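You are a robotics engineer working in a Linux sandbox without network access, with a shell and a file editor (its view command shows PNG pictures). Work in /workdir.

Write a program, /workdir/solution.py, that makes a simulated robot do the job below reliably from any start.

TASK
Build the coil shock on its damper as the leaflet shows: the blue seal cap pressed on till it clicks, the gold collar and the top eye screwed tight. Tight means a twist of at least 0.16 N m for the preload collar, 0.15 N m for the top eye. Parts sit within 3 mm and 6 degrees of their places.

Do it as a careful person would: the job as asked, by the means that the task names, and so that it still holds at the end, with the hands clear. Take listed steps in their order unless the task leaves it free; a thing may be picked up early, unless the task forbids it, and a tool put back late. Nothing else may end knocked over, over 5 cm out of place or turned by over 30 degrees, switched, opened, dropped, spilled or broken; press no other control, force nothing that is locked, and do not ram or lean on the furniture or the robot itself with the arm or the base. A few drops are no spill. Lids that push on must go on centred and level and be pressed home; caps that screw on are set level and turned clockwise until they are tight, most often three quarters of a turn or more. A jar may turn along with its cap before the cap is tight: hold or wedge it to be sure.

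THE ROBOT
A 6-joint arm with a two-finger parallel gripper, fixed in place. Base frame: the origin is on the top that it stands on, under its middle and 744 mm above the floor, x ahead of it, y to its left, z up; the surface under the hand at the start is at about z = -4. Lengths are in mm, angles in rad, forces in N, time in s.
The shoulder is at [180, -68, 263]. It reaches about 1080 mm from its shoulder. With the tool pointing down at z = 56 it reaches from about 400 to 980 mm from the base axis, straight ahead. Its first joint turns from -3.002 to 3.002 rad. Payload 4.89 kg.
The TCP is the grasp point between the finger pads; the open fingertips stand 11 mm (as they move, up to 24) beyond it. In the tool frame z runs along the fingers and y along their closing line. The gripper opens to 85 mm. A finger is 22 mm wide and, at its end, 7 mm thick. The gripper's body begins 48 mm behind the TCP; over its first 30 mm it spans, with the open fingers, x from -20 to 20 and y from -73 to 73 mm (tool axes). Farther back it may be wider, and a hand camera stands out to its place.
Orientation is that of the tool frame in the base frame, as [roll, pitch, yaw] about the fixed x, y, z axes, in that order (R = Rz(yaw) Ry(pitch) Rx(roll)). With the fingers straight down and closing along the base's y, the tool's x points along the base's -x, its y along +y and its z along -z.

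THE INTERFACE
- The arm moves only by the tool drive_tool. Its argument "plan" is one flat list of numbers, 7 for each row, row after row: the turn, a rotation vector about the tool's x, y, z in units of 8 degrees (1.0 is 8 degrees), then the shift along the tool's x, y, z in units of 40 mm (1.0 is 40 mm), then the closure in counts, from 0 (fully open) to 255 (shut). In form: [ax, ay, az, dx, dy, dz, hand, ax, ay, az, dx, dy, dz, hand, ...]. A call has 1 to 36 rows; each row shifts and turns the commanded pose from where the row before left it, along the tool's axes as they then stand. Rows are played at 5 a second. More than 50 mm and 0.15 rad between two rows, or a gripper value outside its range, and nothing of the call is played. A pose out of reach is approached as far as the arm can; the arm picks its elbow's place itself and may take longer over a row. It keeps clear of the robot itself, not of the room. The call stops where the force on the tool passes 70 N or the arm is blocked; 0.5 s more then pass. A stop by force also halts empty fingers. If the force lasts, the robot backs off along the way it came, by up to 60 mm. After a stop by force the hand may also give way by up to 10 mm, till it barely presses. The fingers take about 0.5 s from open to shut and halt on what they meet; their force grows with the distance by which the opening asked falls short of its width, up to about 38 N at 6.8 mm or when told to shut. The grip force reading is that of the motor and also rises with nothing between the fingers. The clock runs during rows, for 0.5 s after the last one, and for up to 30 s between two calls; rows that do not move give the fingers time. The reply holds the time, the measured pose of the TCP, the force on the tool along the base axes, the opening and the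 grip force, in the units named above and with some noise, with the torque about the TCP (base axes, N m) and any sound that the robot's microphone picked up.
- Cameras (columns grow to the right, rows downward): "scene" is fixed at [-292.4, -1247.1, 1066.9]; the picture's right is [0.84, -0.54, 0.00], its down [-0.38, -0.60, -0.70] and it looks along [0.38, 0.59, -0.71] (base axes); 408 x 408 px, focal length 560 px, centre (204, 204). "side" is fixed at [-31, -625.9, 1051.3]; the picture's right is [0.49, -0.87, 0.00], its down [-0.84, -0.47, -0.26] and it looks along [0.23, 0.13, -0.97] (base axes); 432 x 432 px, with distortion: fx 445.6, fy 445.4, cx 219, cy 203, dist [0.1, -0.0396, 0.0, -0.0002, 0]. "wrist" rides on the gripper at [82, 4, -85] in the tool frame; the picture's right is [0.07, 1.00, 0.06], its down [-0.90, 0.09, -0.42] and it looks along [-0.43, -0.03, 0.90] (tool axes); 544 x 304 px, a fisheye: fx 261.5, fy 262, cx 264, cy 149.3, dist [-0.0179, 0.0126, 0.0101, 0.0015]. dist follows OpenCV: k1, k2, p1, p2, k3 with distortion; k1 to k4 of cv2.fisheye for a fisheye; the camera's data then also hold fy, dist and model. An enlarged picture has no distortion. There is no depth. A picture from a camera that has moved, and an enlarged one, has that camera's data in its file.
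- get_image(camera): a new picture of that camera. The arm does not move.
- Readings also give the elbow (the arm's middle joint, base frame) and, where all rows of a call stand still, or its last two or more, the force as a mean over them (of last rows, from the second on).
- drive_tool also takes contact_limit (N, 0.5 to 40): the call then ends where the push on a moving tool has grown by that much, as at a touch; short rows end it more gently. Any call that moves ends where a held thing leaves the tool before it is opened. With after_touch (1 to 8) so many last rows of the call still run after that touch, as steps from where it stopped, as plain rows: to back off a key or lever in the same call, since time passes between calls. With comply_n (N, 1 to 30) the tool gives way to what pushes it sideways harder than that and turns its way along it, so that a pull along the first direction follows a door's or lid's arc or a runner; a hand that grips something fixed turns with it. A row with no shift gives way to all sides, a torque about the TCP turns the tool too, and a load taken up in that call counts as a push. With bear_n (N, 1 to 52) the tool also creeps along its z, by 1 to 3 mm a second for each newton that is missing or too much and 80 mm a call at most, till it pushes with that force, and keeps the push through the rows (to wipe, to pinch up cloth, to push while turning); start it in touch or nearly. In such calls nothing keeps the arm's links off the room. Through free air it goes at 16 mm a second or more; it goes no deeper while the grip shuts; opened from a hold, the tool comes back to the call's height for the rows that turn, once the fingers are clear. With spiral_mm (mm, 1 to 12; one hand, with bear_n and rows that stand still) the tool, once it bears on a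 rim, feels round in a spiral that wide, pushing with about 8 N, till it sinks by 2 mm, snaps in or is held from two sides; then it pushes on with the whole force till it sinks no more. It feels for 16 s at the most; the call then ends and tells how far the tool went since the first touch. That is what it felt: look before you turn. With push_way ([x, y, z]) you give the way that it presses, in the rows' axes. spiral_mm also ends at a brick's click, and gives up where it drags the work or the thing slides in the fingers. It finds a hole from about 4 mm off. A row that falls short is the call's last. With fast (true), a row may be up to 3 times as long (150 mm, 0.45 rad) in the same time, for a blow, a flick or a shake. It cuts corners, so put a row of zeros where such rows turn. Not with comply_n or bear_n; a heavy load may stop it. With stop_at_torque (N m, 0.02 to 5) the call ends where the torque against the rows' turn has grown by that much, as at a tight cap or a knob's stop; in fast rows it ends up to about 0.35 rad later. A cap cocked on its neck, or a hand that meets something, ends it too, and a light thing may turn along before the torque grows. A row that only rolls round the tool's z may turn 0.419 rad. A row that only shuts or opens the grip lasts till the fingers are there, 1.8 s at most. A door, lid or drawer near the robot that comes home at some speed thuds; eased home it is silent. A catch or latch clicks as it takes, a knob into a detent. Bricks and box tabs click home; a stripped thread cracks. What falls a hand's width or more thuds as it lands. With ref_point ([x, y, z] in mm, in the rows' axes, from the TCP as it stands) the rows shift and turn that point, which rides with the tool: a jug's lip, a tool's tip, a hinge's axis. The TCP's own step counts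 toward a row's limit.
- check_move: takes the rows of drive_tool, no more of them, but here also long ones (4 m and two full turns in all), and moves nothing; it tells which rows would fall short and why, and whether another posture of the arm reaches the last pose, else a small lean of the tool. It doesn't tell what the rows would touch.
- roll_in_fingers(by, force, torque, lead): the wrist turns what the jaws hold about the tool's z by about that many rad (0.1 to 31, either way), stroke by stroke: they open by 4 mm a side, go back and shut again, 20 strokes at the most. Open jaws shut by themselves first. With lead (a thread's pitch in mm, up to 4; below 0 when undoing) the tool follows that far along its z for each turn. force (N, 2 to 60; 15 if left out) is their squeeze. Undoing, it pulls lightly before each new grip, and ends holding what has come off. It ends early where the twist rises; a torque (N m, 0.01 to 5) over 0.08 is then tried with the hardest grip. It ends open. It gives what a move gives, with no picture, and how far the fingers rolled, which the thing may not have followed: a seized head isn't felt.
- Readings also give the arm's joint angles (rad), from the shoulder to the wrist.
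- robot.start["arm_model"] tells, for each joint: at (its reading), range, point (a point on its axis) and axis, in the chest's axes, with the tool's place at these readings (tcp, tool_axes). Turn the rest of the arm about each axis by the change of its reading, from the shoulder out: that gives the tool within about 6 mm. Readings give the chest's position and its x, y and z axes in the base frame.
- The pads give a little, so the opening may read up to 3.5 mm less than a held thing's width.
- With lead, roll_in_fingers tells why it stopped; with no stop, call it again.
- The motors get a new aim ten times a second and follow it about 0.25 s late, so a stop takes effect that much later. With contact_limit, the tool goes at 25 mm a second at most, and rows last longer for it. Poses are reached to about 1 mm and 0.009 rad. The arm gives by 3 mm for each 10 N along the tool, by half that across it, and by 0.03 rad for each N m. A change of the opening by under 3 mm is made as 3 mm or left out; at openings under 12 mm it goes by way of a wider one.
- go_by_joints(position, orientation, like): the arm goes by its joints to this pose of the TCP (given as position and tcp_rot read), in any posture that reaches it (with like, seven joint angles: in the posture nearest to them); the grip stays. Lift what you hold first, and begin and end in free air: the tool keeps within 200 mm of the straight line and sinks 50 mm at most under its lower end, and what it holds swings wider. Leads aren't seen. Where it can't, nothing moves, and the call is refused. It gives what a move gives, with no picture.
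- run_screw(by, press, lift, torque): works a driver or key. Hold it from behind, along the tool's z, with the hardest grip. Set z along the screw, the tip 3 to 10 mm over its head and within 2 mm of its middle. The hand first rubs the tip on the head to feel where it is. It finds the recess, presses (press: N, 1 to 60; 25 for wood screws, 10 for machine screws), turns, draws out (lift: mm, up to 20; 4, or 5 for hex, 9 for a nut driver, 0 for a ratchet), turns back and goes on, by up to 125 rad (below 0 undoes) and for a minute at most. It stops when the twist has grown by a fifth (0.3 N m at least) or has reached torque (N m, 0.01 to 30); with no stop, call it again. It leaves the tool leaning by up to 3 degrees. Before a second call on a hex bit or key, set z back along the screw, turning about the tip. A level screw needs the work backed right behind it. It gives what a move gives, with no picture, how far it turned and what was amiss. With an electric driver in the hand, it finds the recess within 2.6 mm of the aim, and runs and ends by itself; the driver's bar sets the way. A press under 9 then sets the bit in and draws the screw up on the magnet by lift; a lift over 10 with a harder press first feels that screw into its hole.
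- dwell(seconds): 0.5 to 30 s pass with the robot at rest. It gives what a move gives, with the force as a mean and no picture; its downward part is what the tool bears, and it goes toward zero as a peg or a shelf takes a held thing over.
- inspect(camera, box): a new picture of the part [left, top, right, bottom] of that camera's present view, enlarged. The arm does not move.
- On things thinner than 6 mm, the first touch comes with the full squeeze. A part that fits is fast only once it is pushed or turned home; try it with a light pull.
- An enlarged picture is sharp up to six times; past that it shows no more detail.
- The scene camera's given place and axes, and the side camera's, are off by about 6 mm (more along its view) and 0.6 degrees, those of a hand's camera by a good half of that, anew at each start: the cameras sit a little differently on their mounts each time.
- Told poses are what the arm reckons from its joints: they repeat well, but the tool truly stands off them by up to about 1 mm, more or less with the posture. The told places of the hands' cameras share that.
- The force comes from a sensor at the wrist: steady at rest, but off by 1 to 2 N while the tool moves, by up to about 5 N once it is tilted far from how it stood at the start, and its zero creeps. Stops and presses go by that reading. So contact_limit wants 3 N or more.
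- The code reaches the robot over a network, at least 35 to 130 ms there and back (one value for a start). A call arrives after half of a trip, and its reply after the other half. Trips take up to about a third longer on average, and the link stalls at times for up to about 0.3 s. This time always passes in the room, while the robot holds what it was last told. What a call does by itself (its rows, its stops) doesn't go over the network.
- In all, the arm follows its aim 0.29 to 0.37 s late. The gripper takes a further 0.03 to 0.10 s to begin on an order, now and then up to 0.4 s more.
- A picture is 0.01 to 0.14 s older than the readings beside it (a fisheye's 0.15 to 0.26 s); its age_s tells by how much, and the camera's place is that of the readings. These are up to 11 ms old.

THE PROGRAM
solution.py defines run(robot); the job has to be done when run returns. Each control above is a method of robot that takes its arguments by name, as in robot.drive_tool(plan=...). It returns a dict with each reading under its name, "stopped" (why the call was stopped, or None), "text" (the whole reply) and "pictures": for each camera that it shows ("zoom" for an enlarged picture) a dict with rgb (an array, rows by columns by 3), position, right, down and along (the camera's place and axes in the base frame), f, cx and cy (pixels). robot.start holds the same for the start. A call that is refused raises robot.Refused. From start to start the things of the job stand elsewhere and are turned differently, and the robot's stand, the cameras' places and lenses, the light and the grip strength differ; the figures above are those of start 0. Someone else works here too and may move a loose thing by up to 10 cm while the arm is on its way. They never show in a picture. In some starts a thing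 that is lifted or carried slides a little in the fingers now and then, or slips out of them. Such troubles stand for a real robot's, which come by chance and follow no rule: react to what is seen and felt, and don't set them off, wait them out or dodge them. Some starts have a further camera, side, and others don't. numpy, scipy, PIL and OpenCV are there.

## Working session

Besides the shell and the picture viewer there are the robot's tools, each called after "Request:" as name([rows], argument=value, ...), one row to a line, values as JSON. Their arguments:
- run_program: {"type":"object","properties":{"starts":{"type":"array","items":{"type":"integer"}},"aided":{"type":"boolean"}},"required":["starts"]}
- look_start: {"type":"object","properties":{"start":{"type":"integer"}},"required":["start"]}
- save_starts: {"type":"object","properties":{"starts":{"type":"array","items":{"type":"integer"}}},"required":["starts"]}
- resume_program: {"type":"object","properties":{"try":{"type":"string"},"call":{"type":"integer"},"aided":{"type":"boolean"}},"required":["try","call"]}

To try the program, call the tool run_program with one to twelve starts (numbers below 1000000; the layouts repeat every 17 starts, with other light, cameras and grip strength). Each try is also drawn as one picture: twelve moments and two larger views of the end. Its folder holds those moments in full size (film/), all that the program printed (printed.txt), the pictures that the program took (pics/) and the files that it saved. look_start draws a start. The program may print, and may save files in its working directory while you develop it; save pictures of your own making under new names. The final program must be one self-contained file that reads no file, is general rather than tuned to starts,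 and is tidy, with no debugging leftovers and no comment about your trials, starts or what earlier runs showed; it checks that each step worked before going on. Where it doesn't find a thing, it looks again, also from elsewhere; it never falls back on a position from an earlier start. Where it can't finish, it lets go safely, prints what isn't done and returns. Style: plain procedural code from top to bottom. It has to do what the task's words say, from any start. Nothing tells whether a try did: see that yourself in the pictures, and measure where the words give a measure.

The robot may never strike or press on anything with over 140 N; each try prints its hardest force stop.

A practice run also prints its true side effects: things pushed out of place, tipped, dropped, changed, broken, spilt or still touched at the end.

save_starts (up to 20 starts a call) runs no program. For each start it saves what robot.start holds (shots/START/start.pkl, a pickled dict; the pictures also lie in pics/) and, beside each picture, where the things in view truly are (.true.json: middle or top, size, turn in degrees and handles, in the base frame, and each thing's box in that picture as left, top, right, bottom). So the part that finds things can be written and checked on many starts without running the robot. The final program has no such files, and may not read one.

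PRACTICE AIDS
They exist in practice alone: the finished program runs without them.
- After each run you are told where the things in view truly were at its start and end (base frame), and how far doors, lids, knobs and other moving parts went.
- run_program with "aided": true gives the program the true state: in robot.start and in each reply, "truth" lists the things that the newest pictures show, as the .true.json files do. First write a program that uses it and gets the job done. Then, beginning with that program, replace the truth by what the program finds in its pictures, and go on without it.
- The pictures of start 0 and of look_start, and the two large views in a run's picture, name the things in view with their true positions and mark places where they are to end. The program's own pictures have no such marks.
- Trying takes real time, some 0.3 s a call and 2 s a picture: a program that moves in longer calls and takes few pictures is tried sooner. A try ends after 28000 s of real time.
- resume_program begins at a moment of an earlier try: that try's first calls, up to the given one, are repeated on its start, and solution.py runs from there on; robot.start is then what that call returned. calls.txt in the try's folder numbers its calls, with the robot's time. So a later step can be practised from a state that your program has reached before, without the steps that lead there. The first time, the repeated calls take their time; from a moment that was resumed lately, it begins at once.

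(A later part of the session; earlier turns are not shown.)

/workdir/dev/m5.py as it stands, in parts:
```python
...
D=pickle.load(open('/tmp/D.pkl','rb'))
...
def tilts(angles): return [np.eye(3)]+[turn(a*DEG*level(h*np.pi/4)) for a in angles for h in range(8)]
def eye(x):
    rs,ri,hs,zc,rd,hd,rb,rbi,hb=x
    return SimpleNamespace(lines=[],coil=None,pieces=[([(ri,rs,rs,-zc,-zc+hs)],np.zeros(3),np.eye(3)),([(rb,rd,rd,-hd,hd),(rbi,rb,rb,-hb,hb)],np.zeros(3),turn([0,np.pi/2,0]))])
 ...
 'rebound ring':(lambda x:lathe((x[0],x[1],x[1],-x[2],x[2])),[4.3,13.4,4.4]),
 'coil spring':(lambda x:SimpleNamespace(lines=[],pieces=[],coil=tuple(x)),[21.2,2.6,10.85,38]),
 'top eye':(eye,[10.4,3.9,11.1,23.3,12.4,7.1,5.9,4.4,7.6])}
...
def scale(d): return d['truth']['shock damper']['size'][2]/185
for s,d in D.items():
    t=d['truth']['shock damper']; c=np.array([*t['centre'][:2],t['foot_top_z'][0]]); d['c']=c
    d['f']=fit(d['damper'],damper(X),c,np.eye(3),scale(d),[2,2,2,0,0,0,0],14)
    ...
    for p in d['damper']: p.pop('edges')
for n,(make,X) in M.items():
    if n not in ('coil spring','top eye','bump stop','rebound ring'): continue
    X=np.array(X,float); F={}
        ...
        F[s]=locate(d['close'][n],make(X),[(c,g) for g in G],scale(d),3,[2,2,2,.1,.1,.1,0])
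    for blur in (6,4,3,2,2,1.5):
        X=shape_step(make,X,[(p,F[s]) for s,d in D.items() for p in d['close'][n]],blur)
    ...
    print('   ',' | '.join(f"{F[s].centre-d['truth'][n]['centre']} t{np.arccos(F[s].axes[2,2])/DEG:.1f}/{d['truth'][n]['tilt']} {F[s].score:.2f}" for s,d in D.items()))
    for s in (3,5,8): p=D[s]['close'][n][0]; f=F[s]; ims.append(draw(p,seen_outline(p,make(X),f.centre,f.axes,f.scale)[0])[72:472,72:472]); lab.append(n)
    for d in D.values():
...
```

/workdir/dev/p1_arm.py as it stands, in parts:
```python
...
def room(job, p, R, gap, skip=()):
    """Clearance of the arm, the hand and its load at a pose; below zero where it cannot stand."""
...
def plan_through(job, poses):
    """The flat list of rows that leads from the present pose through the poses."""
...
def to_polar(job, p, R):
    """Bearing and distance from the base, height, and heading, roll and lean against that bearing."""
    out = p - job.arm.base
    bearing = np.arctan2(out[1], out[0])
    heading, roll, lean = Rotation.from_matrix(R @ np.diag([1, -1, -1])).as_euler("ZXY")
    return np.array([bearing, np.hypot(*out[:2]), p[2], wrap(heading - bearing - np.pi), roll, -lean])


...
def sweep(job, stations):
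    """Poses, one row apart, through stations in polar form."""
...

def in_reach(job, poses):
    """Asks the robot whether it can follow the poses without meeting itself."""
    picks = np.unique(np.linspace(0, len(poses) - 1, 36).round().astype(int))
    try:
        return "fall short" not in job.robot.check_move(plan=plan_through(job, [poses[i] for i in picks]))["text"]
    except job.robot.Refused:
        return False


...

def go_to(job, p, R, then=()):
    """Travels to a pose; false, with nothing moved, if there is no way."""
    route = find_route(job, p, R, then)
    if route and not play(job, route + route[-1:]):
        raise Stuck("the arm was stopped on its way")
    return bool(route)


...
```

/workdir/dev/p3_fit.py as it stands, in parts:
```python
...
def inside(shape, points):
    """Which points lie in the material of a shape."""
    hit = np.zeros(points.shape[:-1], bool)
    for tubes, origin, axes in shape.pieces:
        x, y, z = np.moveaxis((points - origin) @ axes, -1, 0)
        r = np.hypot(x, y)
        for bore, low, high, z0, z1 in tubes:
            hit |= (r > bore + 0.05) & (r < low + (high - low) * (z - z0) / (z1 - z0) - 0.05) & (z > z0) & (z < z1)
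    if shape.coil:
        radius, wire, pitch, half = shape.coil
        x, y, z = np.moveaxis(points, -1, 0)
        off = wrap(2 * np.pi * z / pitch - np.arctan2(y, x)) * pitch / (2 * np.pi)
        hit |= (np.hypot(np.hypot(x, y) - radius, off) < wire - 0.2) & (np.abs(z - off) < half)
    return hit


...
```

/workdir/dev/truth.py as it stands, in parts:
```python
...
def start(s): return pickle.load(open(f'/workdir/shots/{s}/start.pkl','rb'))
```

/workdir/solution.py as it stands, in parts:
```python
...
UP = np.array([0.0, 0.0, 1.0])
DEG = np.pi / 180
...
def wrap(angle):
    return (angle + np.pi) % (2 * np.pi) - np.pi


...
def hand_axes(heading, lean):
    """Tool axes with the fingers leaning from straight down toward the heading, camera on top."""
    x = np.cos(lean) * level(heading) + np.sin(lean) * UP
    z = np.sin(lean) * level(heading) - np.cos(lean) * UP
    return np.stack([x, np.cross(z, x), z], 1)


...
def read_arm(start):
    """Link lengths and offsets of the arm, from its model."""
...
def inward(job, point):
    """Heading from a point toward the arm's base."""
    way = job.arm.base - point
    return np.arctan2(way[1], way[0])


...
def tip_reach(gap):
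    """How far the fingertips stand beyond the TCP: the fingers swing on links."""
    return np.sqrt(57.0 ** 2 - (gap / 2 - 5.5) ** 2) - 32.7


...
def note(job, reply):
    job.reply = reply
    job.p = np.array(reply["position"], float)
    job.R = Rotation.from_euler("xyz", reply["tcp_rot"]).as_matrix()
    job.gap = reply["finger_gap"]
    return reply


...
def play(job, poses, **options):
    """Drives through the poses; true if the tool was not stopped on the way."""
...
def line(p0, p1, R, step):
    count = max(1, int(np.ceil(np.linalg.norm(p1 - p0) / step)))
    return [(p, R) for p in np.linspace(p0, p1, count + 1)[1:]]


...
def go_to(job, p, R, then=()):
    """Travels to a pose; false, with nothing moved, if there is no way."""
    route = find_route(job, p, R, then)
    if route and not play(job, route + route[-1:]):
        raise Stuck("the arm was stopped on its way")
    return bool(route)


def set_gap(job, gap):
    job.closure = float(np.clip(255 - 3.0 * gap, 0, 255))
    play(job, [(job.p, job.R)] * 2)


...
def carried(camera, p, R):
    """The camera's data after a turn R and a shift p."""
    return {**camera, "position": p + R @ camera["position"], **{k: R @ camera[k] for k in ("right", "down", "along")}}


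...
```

View /tmp/a.png

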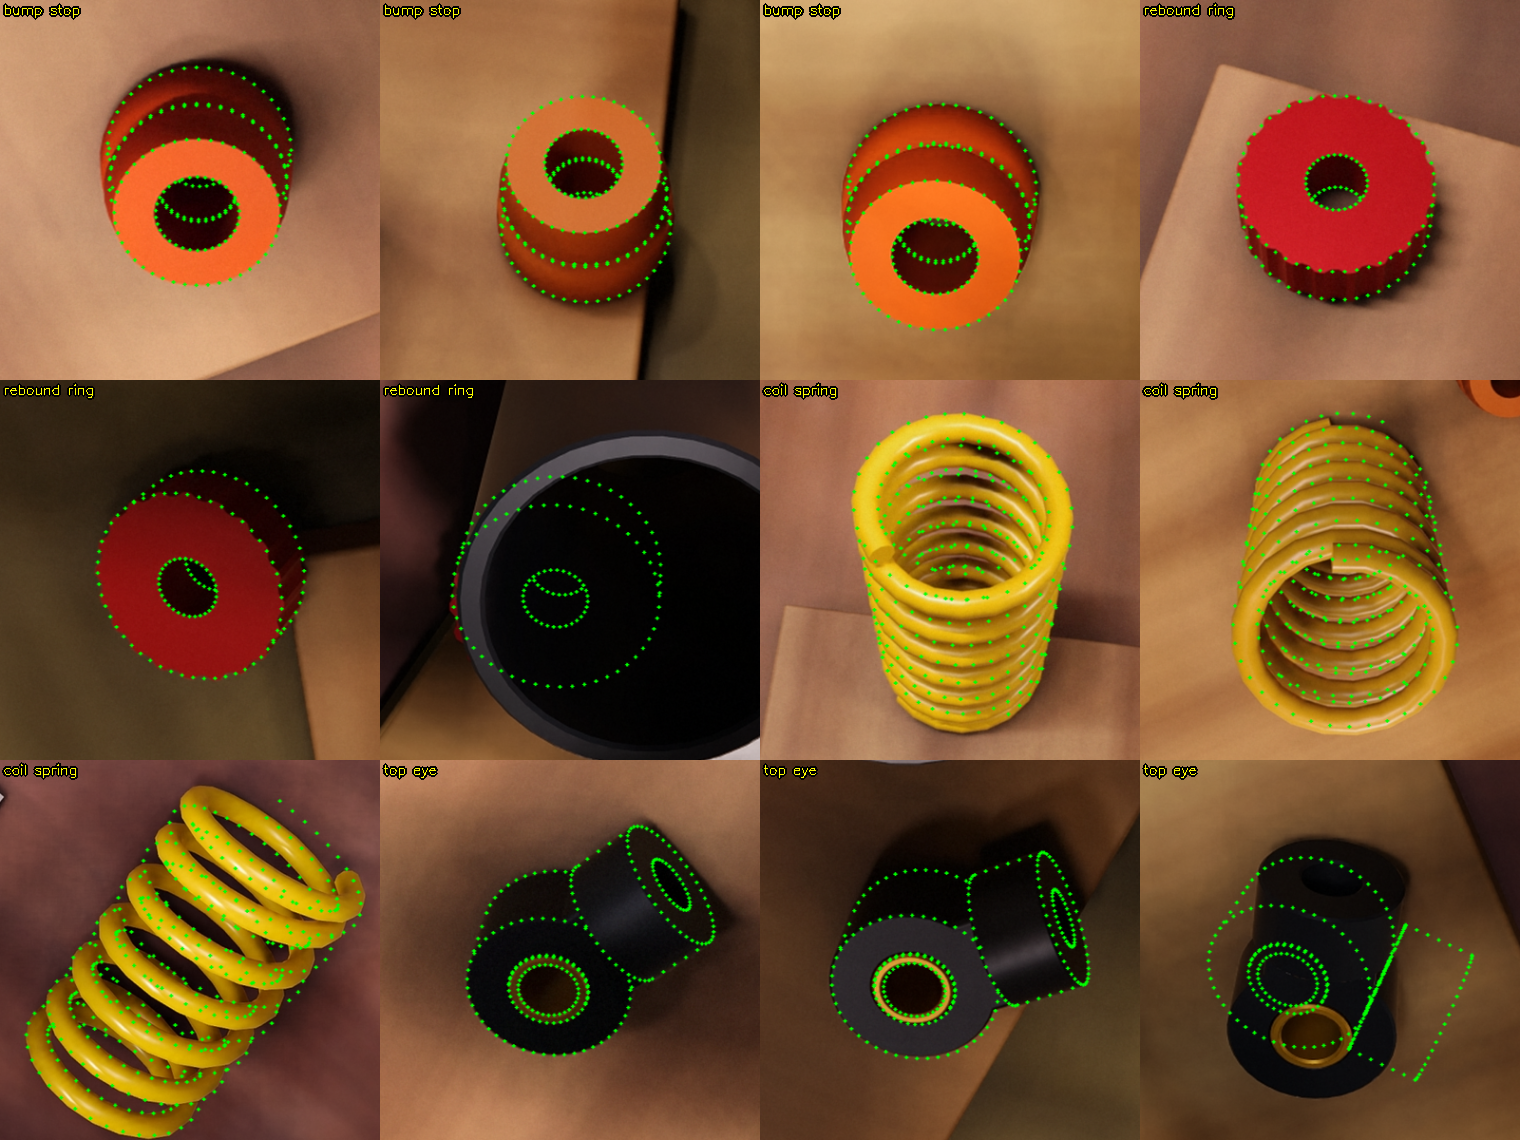

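```bash
cd /workdir/dev; python3 - <<'EOF'
s=open('p3_fit.py').read()
s=s.replace('''        radius, wire, pitch, half = shape.coil
        x, y, z = np.moveaxis(points, -1, 0)
        off = wrap(2 * np.pi * z / pitch - np.arctan2(y, x)) * pitch / (2 * np.pi)
        hit |= (np.hypot(np.hypot(x, y) - radius, off) < wire - 0.2) & (np.abs(z - off) < half)
''','''        radius, wire, turns, heights = shape.coil
        x, y, z = np.moveaxis(points, -1, 0)
        phase = np.arctan2(y, x) / (2 * np.pi)
        nearest = phase + np.round(np.interp(z, heights, turns) - phase)
        off = z - np.interp(nearest, turns, heights, np.inf, np.inf)
        hit |= np.hypot(np.hypot(x, y) - radius, off) < wire - 0.2
''')
s=s.replace('''        radius, wire, pitch, half = shape.coil
        z = np.linspace(-half, half, 240)
        a = 2 * np.pi * z / pitch
        core = np.stack([radius * np.cos(a), radius * np.sin(a), z], 1)
''','''        radius, wire, turns, heights = shape.coil
        a = 2 * np.pi * np.linspace(turns[0], turns[-1], 240)
        core = np.stack([radius * np.cos(a), radius * np.sin(a), np.interp(a / (2 * np.pi), turns, heights)], 1)
''')
open('p3_fit.py','w').write(s)
s=open('m5.py').read()
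s=s.replace("coil=tuple(x)),[21.2,2.6,10.85,38]","coil=(x[0],x[1],np.r_[-KN[::-1],KN],np.r_[-x[2:][::-1],x[2:]])),[21.2,2.6,11.4,22.8,28.5,31.3,34,36,37.7]").replace("def eye(x)","KN=np.array([1,2,2.5,2.75,3,3.25,3.5])\ndef eye(x)")
s=s.replace("('coil spring','top eye','bump stop','rebound ring')","('coil spring',)").replace("(6,4,3,2,2,1.5)","(8,8,6,6,4,4,3,3,2,2,1.5)").replace("in (3,5,8): p","in (0,3,5,8): p").replace("[72:472,72:472]","")
a=s.index("for s,d in D.items():\n    t=d['truth']['shock"); b=s.index("for n,(make")
open('m5.py','w').write(s[:a]+s[b:])
EOF
python3 m5.py | tail -4
cat > t_fine.py <<'EOF'
def run(robot):
    job = SimpleNamespace(robot=robot, arm=read_arm(robot.start), closure=0.0, posts={}, leaflet=None, table=-4.0, load=[])
    note(job, robot.start)
    job.mount = job.told_mount = carried(robot.start["pictures"]["wrist"], -job.R.T @ job.p, job.R.T)
    np.set_printoptions(precision=2,suppress=True,linewidth=170)
    p=np.array([100,-520,250.]); R=hand_axes(inward(job,p),0.9)
    def show(t): print(t,job.p-p,Rotation.from_matrix(job.R@R.T).as_rotvec()*1000,job.reply['force'],job.reply['torque'])
    go_to(job,p,R); show('go')
    for i in range(2): play(job,[(job.p,job.R)]*3); show('zero')
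    for i in range(4): play(job,[(p,R)]*3); show('fix')
    for d in ([.3,0,0],[.3,0,0],[-.3,0,0],[-.3,0,0],[0,0,-.3],[0,0,-.3],[0,0,.6],[0,0,-10],[0,0,-10],[0,0,-50],[0,0,-50],[0,0,120]):
        play(job,line(job.p,job.p+d,job.R,5)+[(job.p+d,job.R)]*2); show(d)
    for i in range(3): play(job,[(p,R)]*2); show('fix')
    for gap,lean in ((47,0),(47,30),(47,45),(47,60),(26,0),(26,45)):
        p=np.array([60,-560,50.]); R=hand_axes(inward(job,p),lean*DEG); set_gap(job,gap)
        go_to(job,p,R); play(job,line(job.p,job.p-55*UP,job.R,2),contact_limit=4); print(job.reply['stopped'],job.reply['force'])
        note(job,robot.dwell(seconds=0.5))
        print(gap,lean,'corner z',min((job.p+job.R@[x,y,tip_reach(job.gap)])[2] for x in(-11,11) for y in (-gap/2,gap/2)),job.reply['force'],job.gap)
        play(job,line(job.p,job.p+50*UP,job.R,20))
EOF
cd ..; cat dev/p[0-3]_*.py dev/t_fine.py > solution.py
```

```text
coil spring [20.84  2.82 12.45 24.9  30.83 33.44 34.79 36.2  37.4 ]
    [-0.13 -0.11 -0.89] t0.8/0 0.68 | [-0.16  0.12  0.28] t0.5/0 0.71 | [ 0.34 -0.2  -1.94] t0.8/0 0.74 | [-0.37 -0.19  0.05] t0.2/0 0.74 | [0.54 0.48 0.68] t89.7/90 0.82
```

View /tmp/a.png

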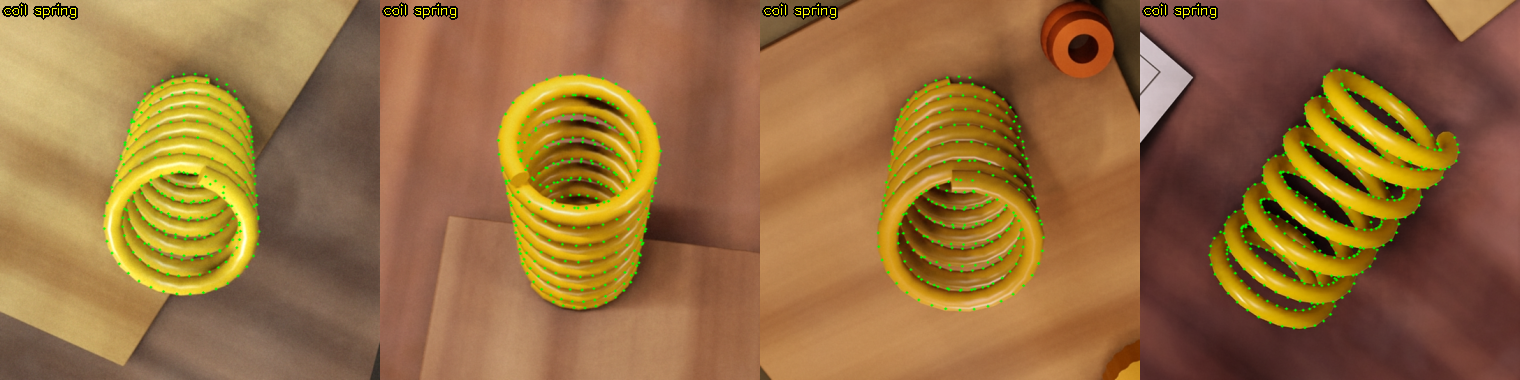

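Request:
run_program(starts=[0], aided=true)

```text
start 0: the program crashed; ended at 3 s after 7 calls; force stops 0; side effects: none; picture: runs/009_start0/film.png
truly, at the start (base frame, mm): shock damper middle [215.0, -451.0, 89.0], turned 175.0 degrees; thrust washer middle [354.0, -357.0, 17.0], turned -104.0 degrees; spring seat middle [311.0, -749.0, 17.0], turned -48.0 degrees; bump washer middle [145.0, -740.0, 17.0], turned 99.0 degrees; bump stop middle [396.0, -422.0, 9.0], turned 38.0 degrees; dust sleeve middle [303.0, -620.0, 36.0], turned 52.0 degrees; coil spring middle [292.0, -231.0, 45.0], turned -177.0 degrees; spring retainer middle [300.0, -347.0, 9.0], turned -177.0 degrees; rebound ring middle [219.0, -275.0, 9.0], turned -123.0 degrees; preload collar middle [248.0, -620.0, 10.0], turned 1.0 degrees; seal cap middle [109.0, -730.0, 10.0], turned -2.0 degrees; top eye middle [166.0, -622.0, 14.0], turned 29.0 degrees
truly, at the end (base frame, mm): shock damper middle [215.0, -451.0, 89.0], turned 175.0 degrees; thrust washer middle [354.0, -357.0, 17.0], turned -104.0 degrees; spring seat middle [311.0, -749.0, 17.0], turned -48.0 degrees; bump washer middle [145.0, -740.0, 17.0], turned 99.0 degrees; bump stop middle [396.0, -422.0, 9.0], turned 38.0 degrees; dust sleeve middle [303.0, -620.0, 36.0], turned 52.0 degrees; coil spring middle [292.0, -231.0, 45.0], turned -177.0 degrees; spring retainer middle [300.0, -347.0, 9.0], turned -177.0 degrees; rebound ring middle [219.0, -275.0, 9.0], turned -123.0 degrees; preload collar middle [248.0, -620.0, 10.0], turned 1.0 degrees; seal cap middle [109.0, -730.0, 10.0], turned -2.0 degrees; top eye middle [166.0, -622.0, 14.0], turned 29.0 degrees
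go [-310.7 -227.   -17.1] [-668.09 -719.64 1385.59] [0.0, 0.0, 0.0] [0.0, 0.0, 0.0]
zero [-310.7 -227.   -17.1] [-668.09 -719.64 1385.59] [0.1, 0.0, 0.1] [0.0, 0.02, 0.0]
zero [-310.7 -227.   -17.1] [-668.09 -719.64 1385.59] [0.0, 0.1, -0.1] [-0.02, 0.0, 0.0]
Traceback (most recent call last):
  File "solution.py", line 483, in run
    for i in range(4): play(job,[(p,R)]*3); show('fix')
                       ~~~~^^^^^^^^^^^^^^^
  File "solution.py", line 165, in play
    reply = note(job, job.robot.drive_tool(plan=plan_through(job, poses[i:i + 36]), **options))
                      ~~~~~~~~~~~~~~~~~~~~^^^^^^^^^^^^^^^^^^^^^^^^^^^^^^^^^^^^^^^^^^^^^^^^^^^^
Refused: row 1 steps farther than a row can; nothing moved
```

```bash
cd /workdir; sed -i 's/R=hand_axes(inward(job,p),0.9)/R=hand_axes(inward(job,p)+0.4,0.9); print(robot.check_move(plan=plan_through(job,sweep(job,[to_polar(job,job.p,job.R),to_polar(job,p,R)])))["text"])/; s/R=hand_axes(inward(job,p),lean\*DEG)/R=hand_axes(inward(job,p)+0.2,lean*DEG)/; s/p=np.array(\[60,-560,50.\])/p=np.array([90,-540,50.])/; s/    go_to(job,p,R); show/    assert go_to(job,p,R); show/' dev/t_fine.py; cat dev/p[0-3]_*.py dev/t_fine.py > solution.py
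```

```text
(no output)
```

Request:
run_program(starts=[0], aided=true)

```text
start 0: the program crashed; ended at 0 s after 5 calls; force stops 0; side effects: none; picture: runs/010_start0/film.png
truly, at the start (base frame, mm): shock damper middle [215.0, -451.0, 89.0], turned 175.0 degrees; thrust washer middle [354.0, -357.0, 17.0], turned -104.0 degrees; spring seat middle [311.0, -749.0, 17.0], turned -48.0 degrees; bump washer middle [145.0, -740.0, 17.0], turned 99.0 degrees; bump stop middle [396.0, -422.0, 9.0], turned 38.0 degrees; dust sleeve middle [303.0, -620.0, 36.0], turned 52.0 degrees; coil spring middle [292.0, -231.0, 45.0], turned -177.0 degrees; spring retainer middle [300.0, -347.0, 9.0], turned -177.0 degrees; rebound ring middle [219.0, -275.0, 9.0], turned -123.0 degrees; preload collar middle [248.0, -620.0, 10.0], turned 1.0 degrees; seal cap middle [109.0, -730.0, 10.0], turned -2.0 degrees; top eye middle [166.0, -622.0, 14.0], turned 29.0 degrees
truly, at the end (base frame, mm): shock damper middle [215.0, -451.0, 89.0], turned 175.0 degrees; thrust washer middle [354.0, -357.0, 17.0], turned -104.0 degrees; spring seat middle [311.0, -749.0, 17.0], turned -48.0 degrees; bump washer middle [145.0, -740.0, 17.0], turned 99.0 degrees; bump stop middle [396.0, -422.0, 9.0], turned 38.0 degrees; dust sleeve middle [303.0, -620.0, 36.0], turned 52.0 degrees; coil spring middle [292.0, -231.0, 45.0], turned -177.0 degrees; spring retainer middle [300.0, -347.0, 9.0], turned -177.0 degrees; rebound ring middle [219.0, -275.0, 9.0], turned -123.0 degrees; preload collar middle [248.0, -620.0, 10.0], turned 1.0 degrees; seal cap middle [109.0, -730.0, 10.0], turned -2.0 degrees; top eye middle [166.0, -622.0, 14.0], turned 29.0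 degrees
would fall short: row 1, 2, 3, 4, 5, 6, 7, 8, 9, 10, 11, 12, 13 (row 1: the arm would meet the robot's body; short by 18.0 mm and 0.052 rad; another posture of the arm reaches the last pose)
Traceback (most recent call last):
  File "solution.py", line 481, in run
    assert go_to(job,p,R); show('go')
           ~~~~~^^^^^^^^^
AssertionError
```

```bash
cd /workdir; python3 - <<'EOF'
s=open('dev/p1_arm.py').read()
a=s.index('def in_reach'); b=s.index('def go_to')
s=s[:a]+'''def shortfall(job, poses):
    """What the robot says keeps it from following the poses; empty if nothing does."""
    picks = np.unique(np.linspace(0, len(poses) - 1, 36).round().astype(int))
    try:
        return job.robot.check_move(plan=plan_through(job, [poses[i] for i in picks])).get("would fall short", "")
    except job.robot.Refused as refusal:
        return str(refusal)


def find_route(job, p, R, then=()):
    """A free way to a pose, from which the poses `then` are in reach too; None if there is none."""
    a, b = to_polar(job, job.p, job.R), to_polar(job, p, R)
    here, there = room(job, job.p, job.R, job.gap), room(job, p, R, job.gap)
    if not np.isfinite(there):
        return None
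    need = min(15, there - 2, here - 2 if np.isfinite(here) else 0)
    routes = [[a, b]]
    for height in job.table + np.array([130, 240, 330]):
        over = [np.r_[s[:2], max(s[2], height), s[3:]] for s in (a, b)]
        routes += [[a, *over, b], [a, np.r_[b[0], a[1:]], over[1], b], [a, over[0], np.r_[a[0], over[1][1:]], over[1], b]]
    for lift, height in ((60, 250), (120, 260), (0, 260), (120, 340), (220, 340)):
        top = job.table + height
        over = [np.r_[s[:2], max(s[2], min(s[2] + lift, top)), s[3:]] for s in (a, b)]
        hubs = [np.r_[s[0], 580, top, s[3], 0, np.clip(s[5], 0, 0.35)] for s in (a, b)]
        routes += [[a, over[0], *hubs, over[1], b], [a, over[0], hubs[1], over[1], b]]
    for stations in routes:
        poses = sweep(job, stations) or [(p, R)]
        if all(room(job, *pose, job.gap) >= need for pose in poses):
            trouble = shortfall(job, poses + list(then))
            if not trouble:
                return poses
            if "no clear posture" in trouble:
                break
    return None


'''+s[b:]
open('dev/p1_arm.py','w').write(s)
EOF
sed -i 's/; print(robot.check_move.*$//' dev/t_fine.py; cat dev/p[0-3]_*.py dev/t_fine.py > solution.py
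```

```text
(no output)
```

Request:
run_program(starts=[0], aided=true)

```text
start 0: the program ran to its end; ended at 102 s after 61 calls; force stops 0; side effects: none; picture: runs/011_start0/film.png
truly, at the start (base frame, mm): shock damper middle [215.0, -451.0, 89.0], turned 175.0 degrees; thrust washer middle [354.0, -357.0, 17.0], turned -104.0 degrees; spring seat middle [311.0, -749.0, 17.0], turned -48.0 degrees; bump washer middle [145.0, -740.0, 17.0], turned 99.0 degrees; bump stop middle [396.0, -422.0, 9.0], turned 38.0 degrees; dust sleeve middle [303.0, -620.0, 36.0], turned 52.0 degrees; coil spring middle [292.0, -231.0, 45.0], turned -177.0 degrees; spring retainer middle [300.0, -347.0, 9.0], turned -177.0 degrees; rebound ring middle [219.0, -275.0, 9.0], turned -123.0 degrees; preload collar middle [248.0, -620.0, 10.0], turned 1.0 degrees; seal cap middle [109.0, -730.0, 10.0], turned -2.0 degrees; top eye middle [166.0, -622.0, 14.0], turned 29.0 degrees
truly, at the end (base frame, mm): shock damper middle [215.0, -451.0, 89.0], turned 175.0 degrees; thrust washer middle [354.0, -357.0, 17.0], turned -104.0 degrees; spring seat middle [311.0, -749.0, 17.0], turned -48.0 degrees; bump washer middle [145.0, -740.0, 17.0], turned 99.0 degrees; bump stop middle [396.0, -422.0, 9.0], turned 38.0 degrees; dust sleeve middle [303.0, -620.0, 36.0], turned 52.0 degrees; coil spring middle [292.0, -231.0, 45.0], turned -177.0 degrees; spring retainer middle [300.0, -347.0, 9.0], turned -177.0 degrees; rebound ring middle [219.0, -275.0, 9.0], turned -123.0 degrees; preload collar middle [248.0, -620.0, 10.0], turned 1.0 degrees; seal cap middle [109.0, -730.0, 10.0], turned -2.0 degrees; top eye middle [166.0, -622.0, 14.0],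 turned 29.0 degrees; collar board middle [233.0, -697.0, 8.0], turned -93.0 degrees; spring board middle [281.0, -298.0, 8.0], turned -98.0 degrees
 ] [3.1  2.72 2.49] [-0.5, -2.7, 1.1] [0.09, -0.07, -0.24]
[-0.3, 0, 0] [ 0.7 -0.1  0. ] [3.1  2.72 2.49] [-0.4, -3.1, 1.1] [0.13, -0.07, -0.26]
[-0.3, 0, 0] [-0.3  0.4  0.1] [3.1  2.72 2.49] [-0.3, -2.8, 1.2] [0.09, -0.06, -0.23]
[0, 0, -0.3] [-0.1  0.3 -0.9] [3.1  2.72 2.49] [-0.2, -2.7, 1.2] [0.08, -0.05, -0.22]
[0, 0, -0.3] [-0.1  0.3 -0.8] [3.1  2.72 2.49] [-0.2, -2.8, 1.0] [0.1, -0.03, -0.22]
[0, 0, 0.6] [-0.3  0.3  0.1] [3.1  2.72 2.49] [-0.1, -2.9, 1.0] [0.12, -0.03, -0.23]
[0, 0, -10] [ -0.2   0.  -10.1] [3.1  2.72 2.49] [-0.4, -2.7, 1.7] [0.03, -0.08, -0.23]
[0, 0, -10] [ -0.3   0.3 -19.7] [3.1  2.72 2.49] [-0.5, -2.6, 0.9] [0.1, -0.06, -0.24]
[0, 0, -50] [ -0.4   0.  -70. ] [3.1  2.72 2.49] [-0.7, -2.7, 1.2] [0.07, -0.09, -0.26]
[0, 0, -50] [  -0.5    0.2 -119.7] [3.1  2.72 2.49] [-0.7, -2.5, 1.4] [0.05, -0.09, -0.26]
[0, 0, 120] [-0.3  0.2 -0.7] [3.1  2.72 2.49] [-0.3, -3.2, 0.8] [0.16, -0.03, -0.27]
fix [ 0.6 -0.3  0.3] [3.1  2.72 2.49] [-0.2, -3.4, 0.7] [0.19, -0.02, -0.27]
fix [-0.3  0.5  0.5] [-9.28  0.59 -4.83] [0.3, -3.7, 0.7] [0.22, 0.02, -0.22]
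fix [ 0.4 -0.2 -0.5] [ 3.11  2.7  -6.51] [-0.4, -2.9, 0.6] [0.15, -0.04, -0.24]
stopped in row 19: the force on the tool changed by as much as was asked; the commanded pose now lies on the row's line, as far along as the tool got [0.2, -0.2, 0.5]
47 0 corner z -3.969344240628452 [0.2, -0.2, 0.3] 47.4
stopped in row 18: the force on the tool changed by as much as was asked; the commanded pose now lies on the row's line, as far along as the tool got [0.1, -1.7, 1.3]
47 30 corner z -3.7946504305377537 [0.2, -1.6, 0.7] 47.4
stopped in row 18: the force on the tool changed by as much as was asked; the commanded pose now lies on the row's line, as far along as the tool got [0.4, -1.7, 2.0]
47 45 corner z -4.034457909306088 [0.2, -1.8, 1.3] 47.4
stopped in row 20: the force on the tool changed by as much as was asked; the commanded pose now lies on the row's line, as far along as the tool got [0.3, -2.2, 2.0]
47 60 corner z -3.891674151428436 [0.6, -1.9, 1.3] 47.4
stopped in row 17: the force on the tool changed by as much as was asked; the commanded pose now lies on the row's line, as far along as the tool got [0.4, -0.7, 0.7]
26 0 corner z -4.131713033685529 [0.1, -0.9, 0.5] 25.9
stopped in row 17: the force on the tool changed by as much as was asked; the commanded pose now lies on the row's line, as far along as the tool got [-0.5, -1.6, 2.1]
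26 45 corner z -4.115131304809392 [-0.6, -1.7, 1.3] 25.9
```

```bash
cd /workdir; head -10 runs/011_start0/printed.txt
```

```text
go [-0.2 -0.7  0.3] [ 1.33  1.79 -4.51] [-0.7, -3.0, 1.1] [0.12, -0.09, -0.29]
zero [-0.2 -0.8  0.2] [ 1.33  1.79 -2.51] [-0.8, -3.1, 1.1] [0.12, -0.11, -0.31]
zero [-0.2 -0.8  0.2] [ 1.33  1.79 -2.51] [-1.1, -2.8, 1.1] [0.1, -0.13, -0.32]
fix [ 0.4 -0.1  0.4] [ 1.33  1.79 -2.51] [-0.7, -3.2, 0.8] [0.16, -0.08, -0.29]
fix [-0.1  0.2 -0.8] [-1.05 -4.47  1.86] [-0.1, -3.0, 1.4] [0.09, -0.05, -0.22]
fix [-0.4  0.3  0.4] [-1.05 -4.47  1.86] [-0.2, -2.9, 1.2] [0.1, -0.04, -0.23]
fix [-0.3  0.2  0.3] [3.1  2.72 2.49] [-0.5, -2.8, 1.0] [0.11, -0.07, -0.26]
[0.3, 0, 0] [-0.3  0.2  0.3] [3.1  2.72 2.49] [-0.3, -3.1, 1.2] [0.11, -0.06, -0.25]
[0.3, 0, 0] [ 0.7 -0.1  0. ] [3.1  2.72 2.49] [-0.5, -2.7, 1.1] [0.09, -0.07, -0.24]
[-0.3, 0, 0] [ 0.7 -0.1  0. ] [3.1  2.72 2.49] [-0.4, -3.1, 1.1] [0.13, -0.07, -0.26]
```

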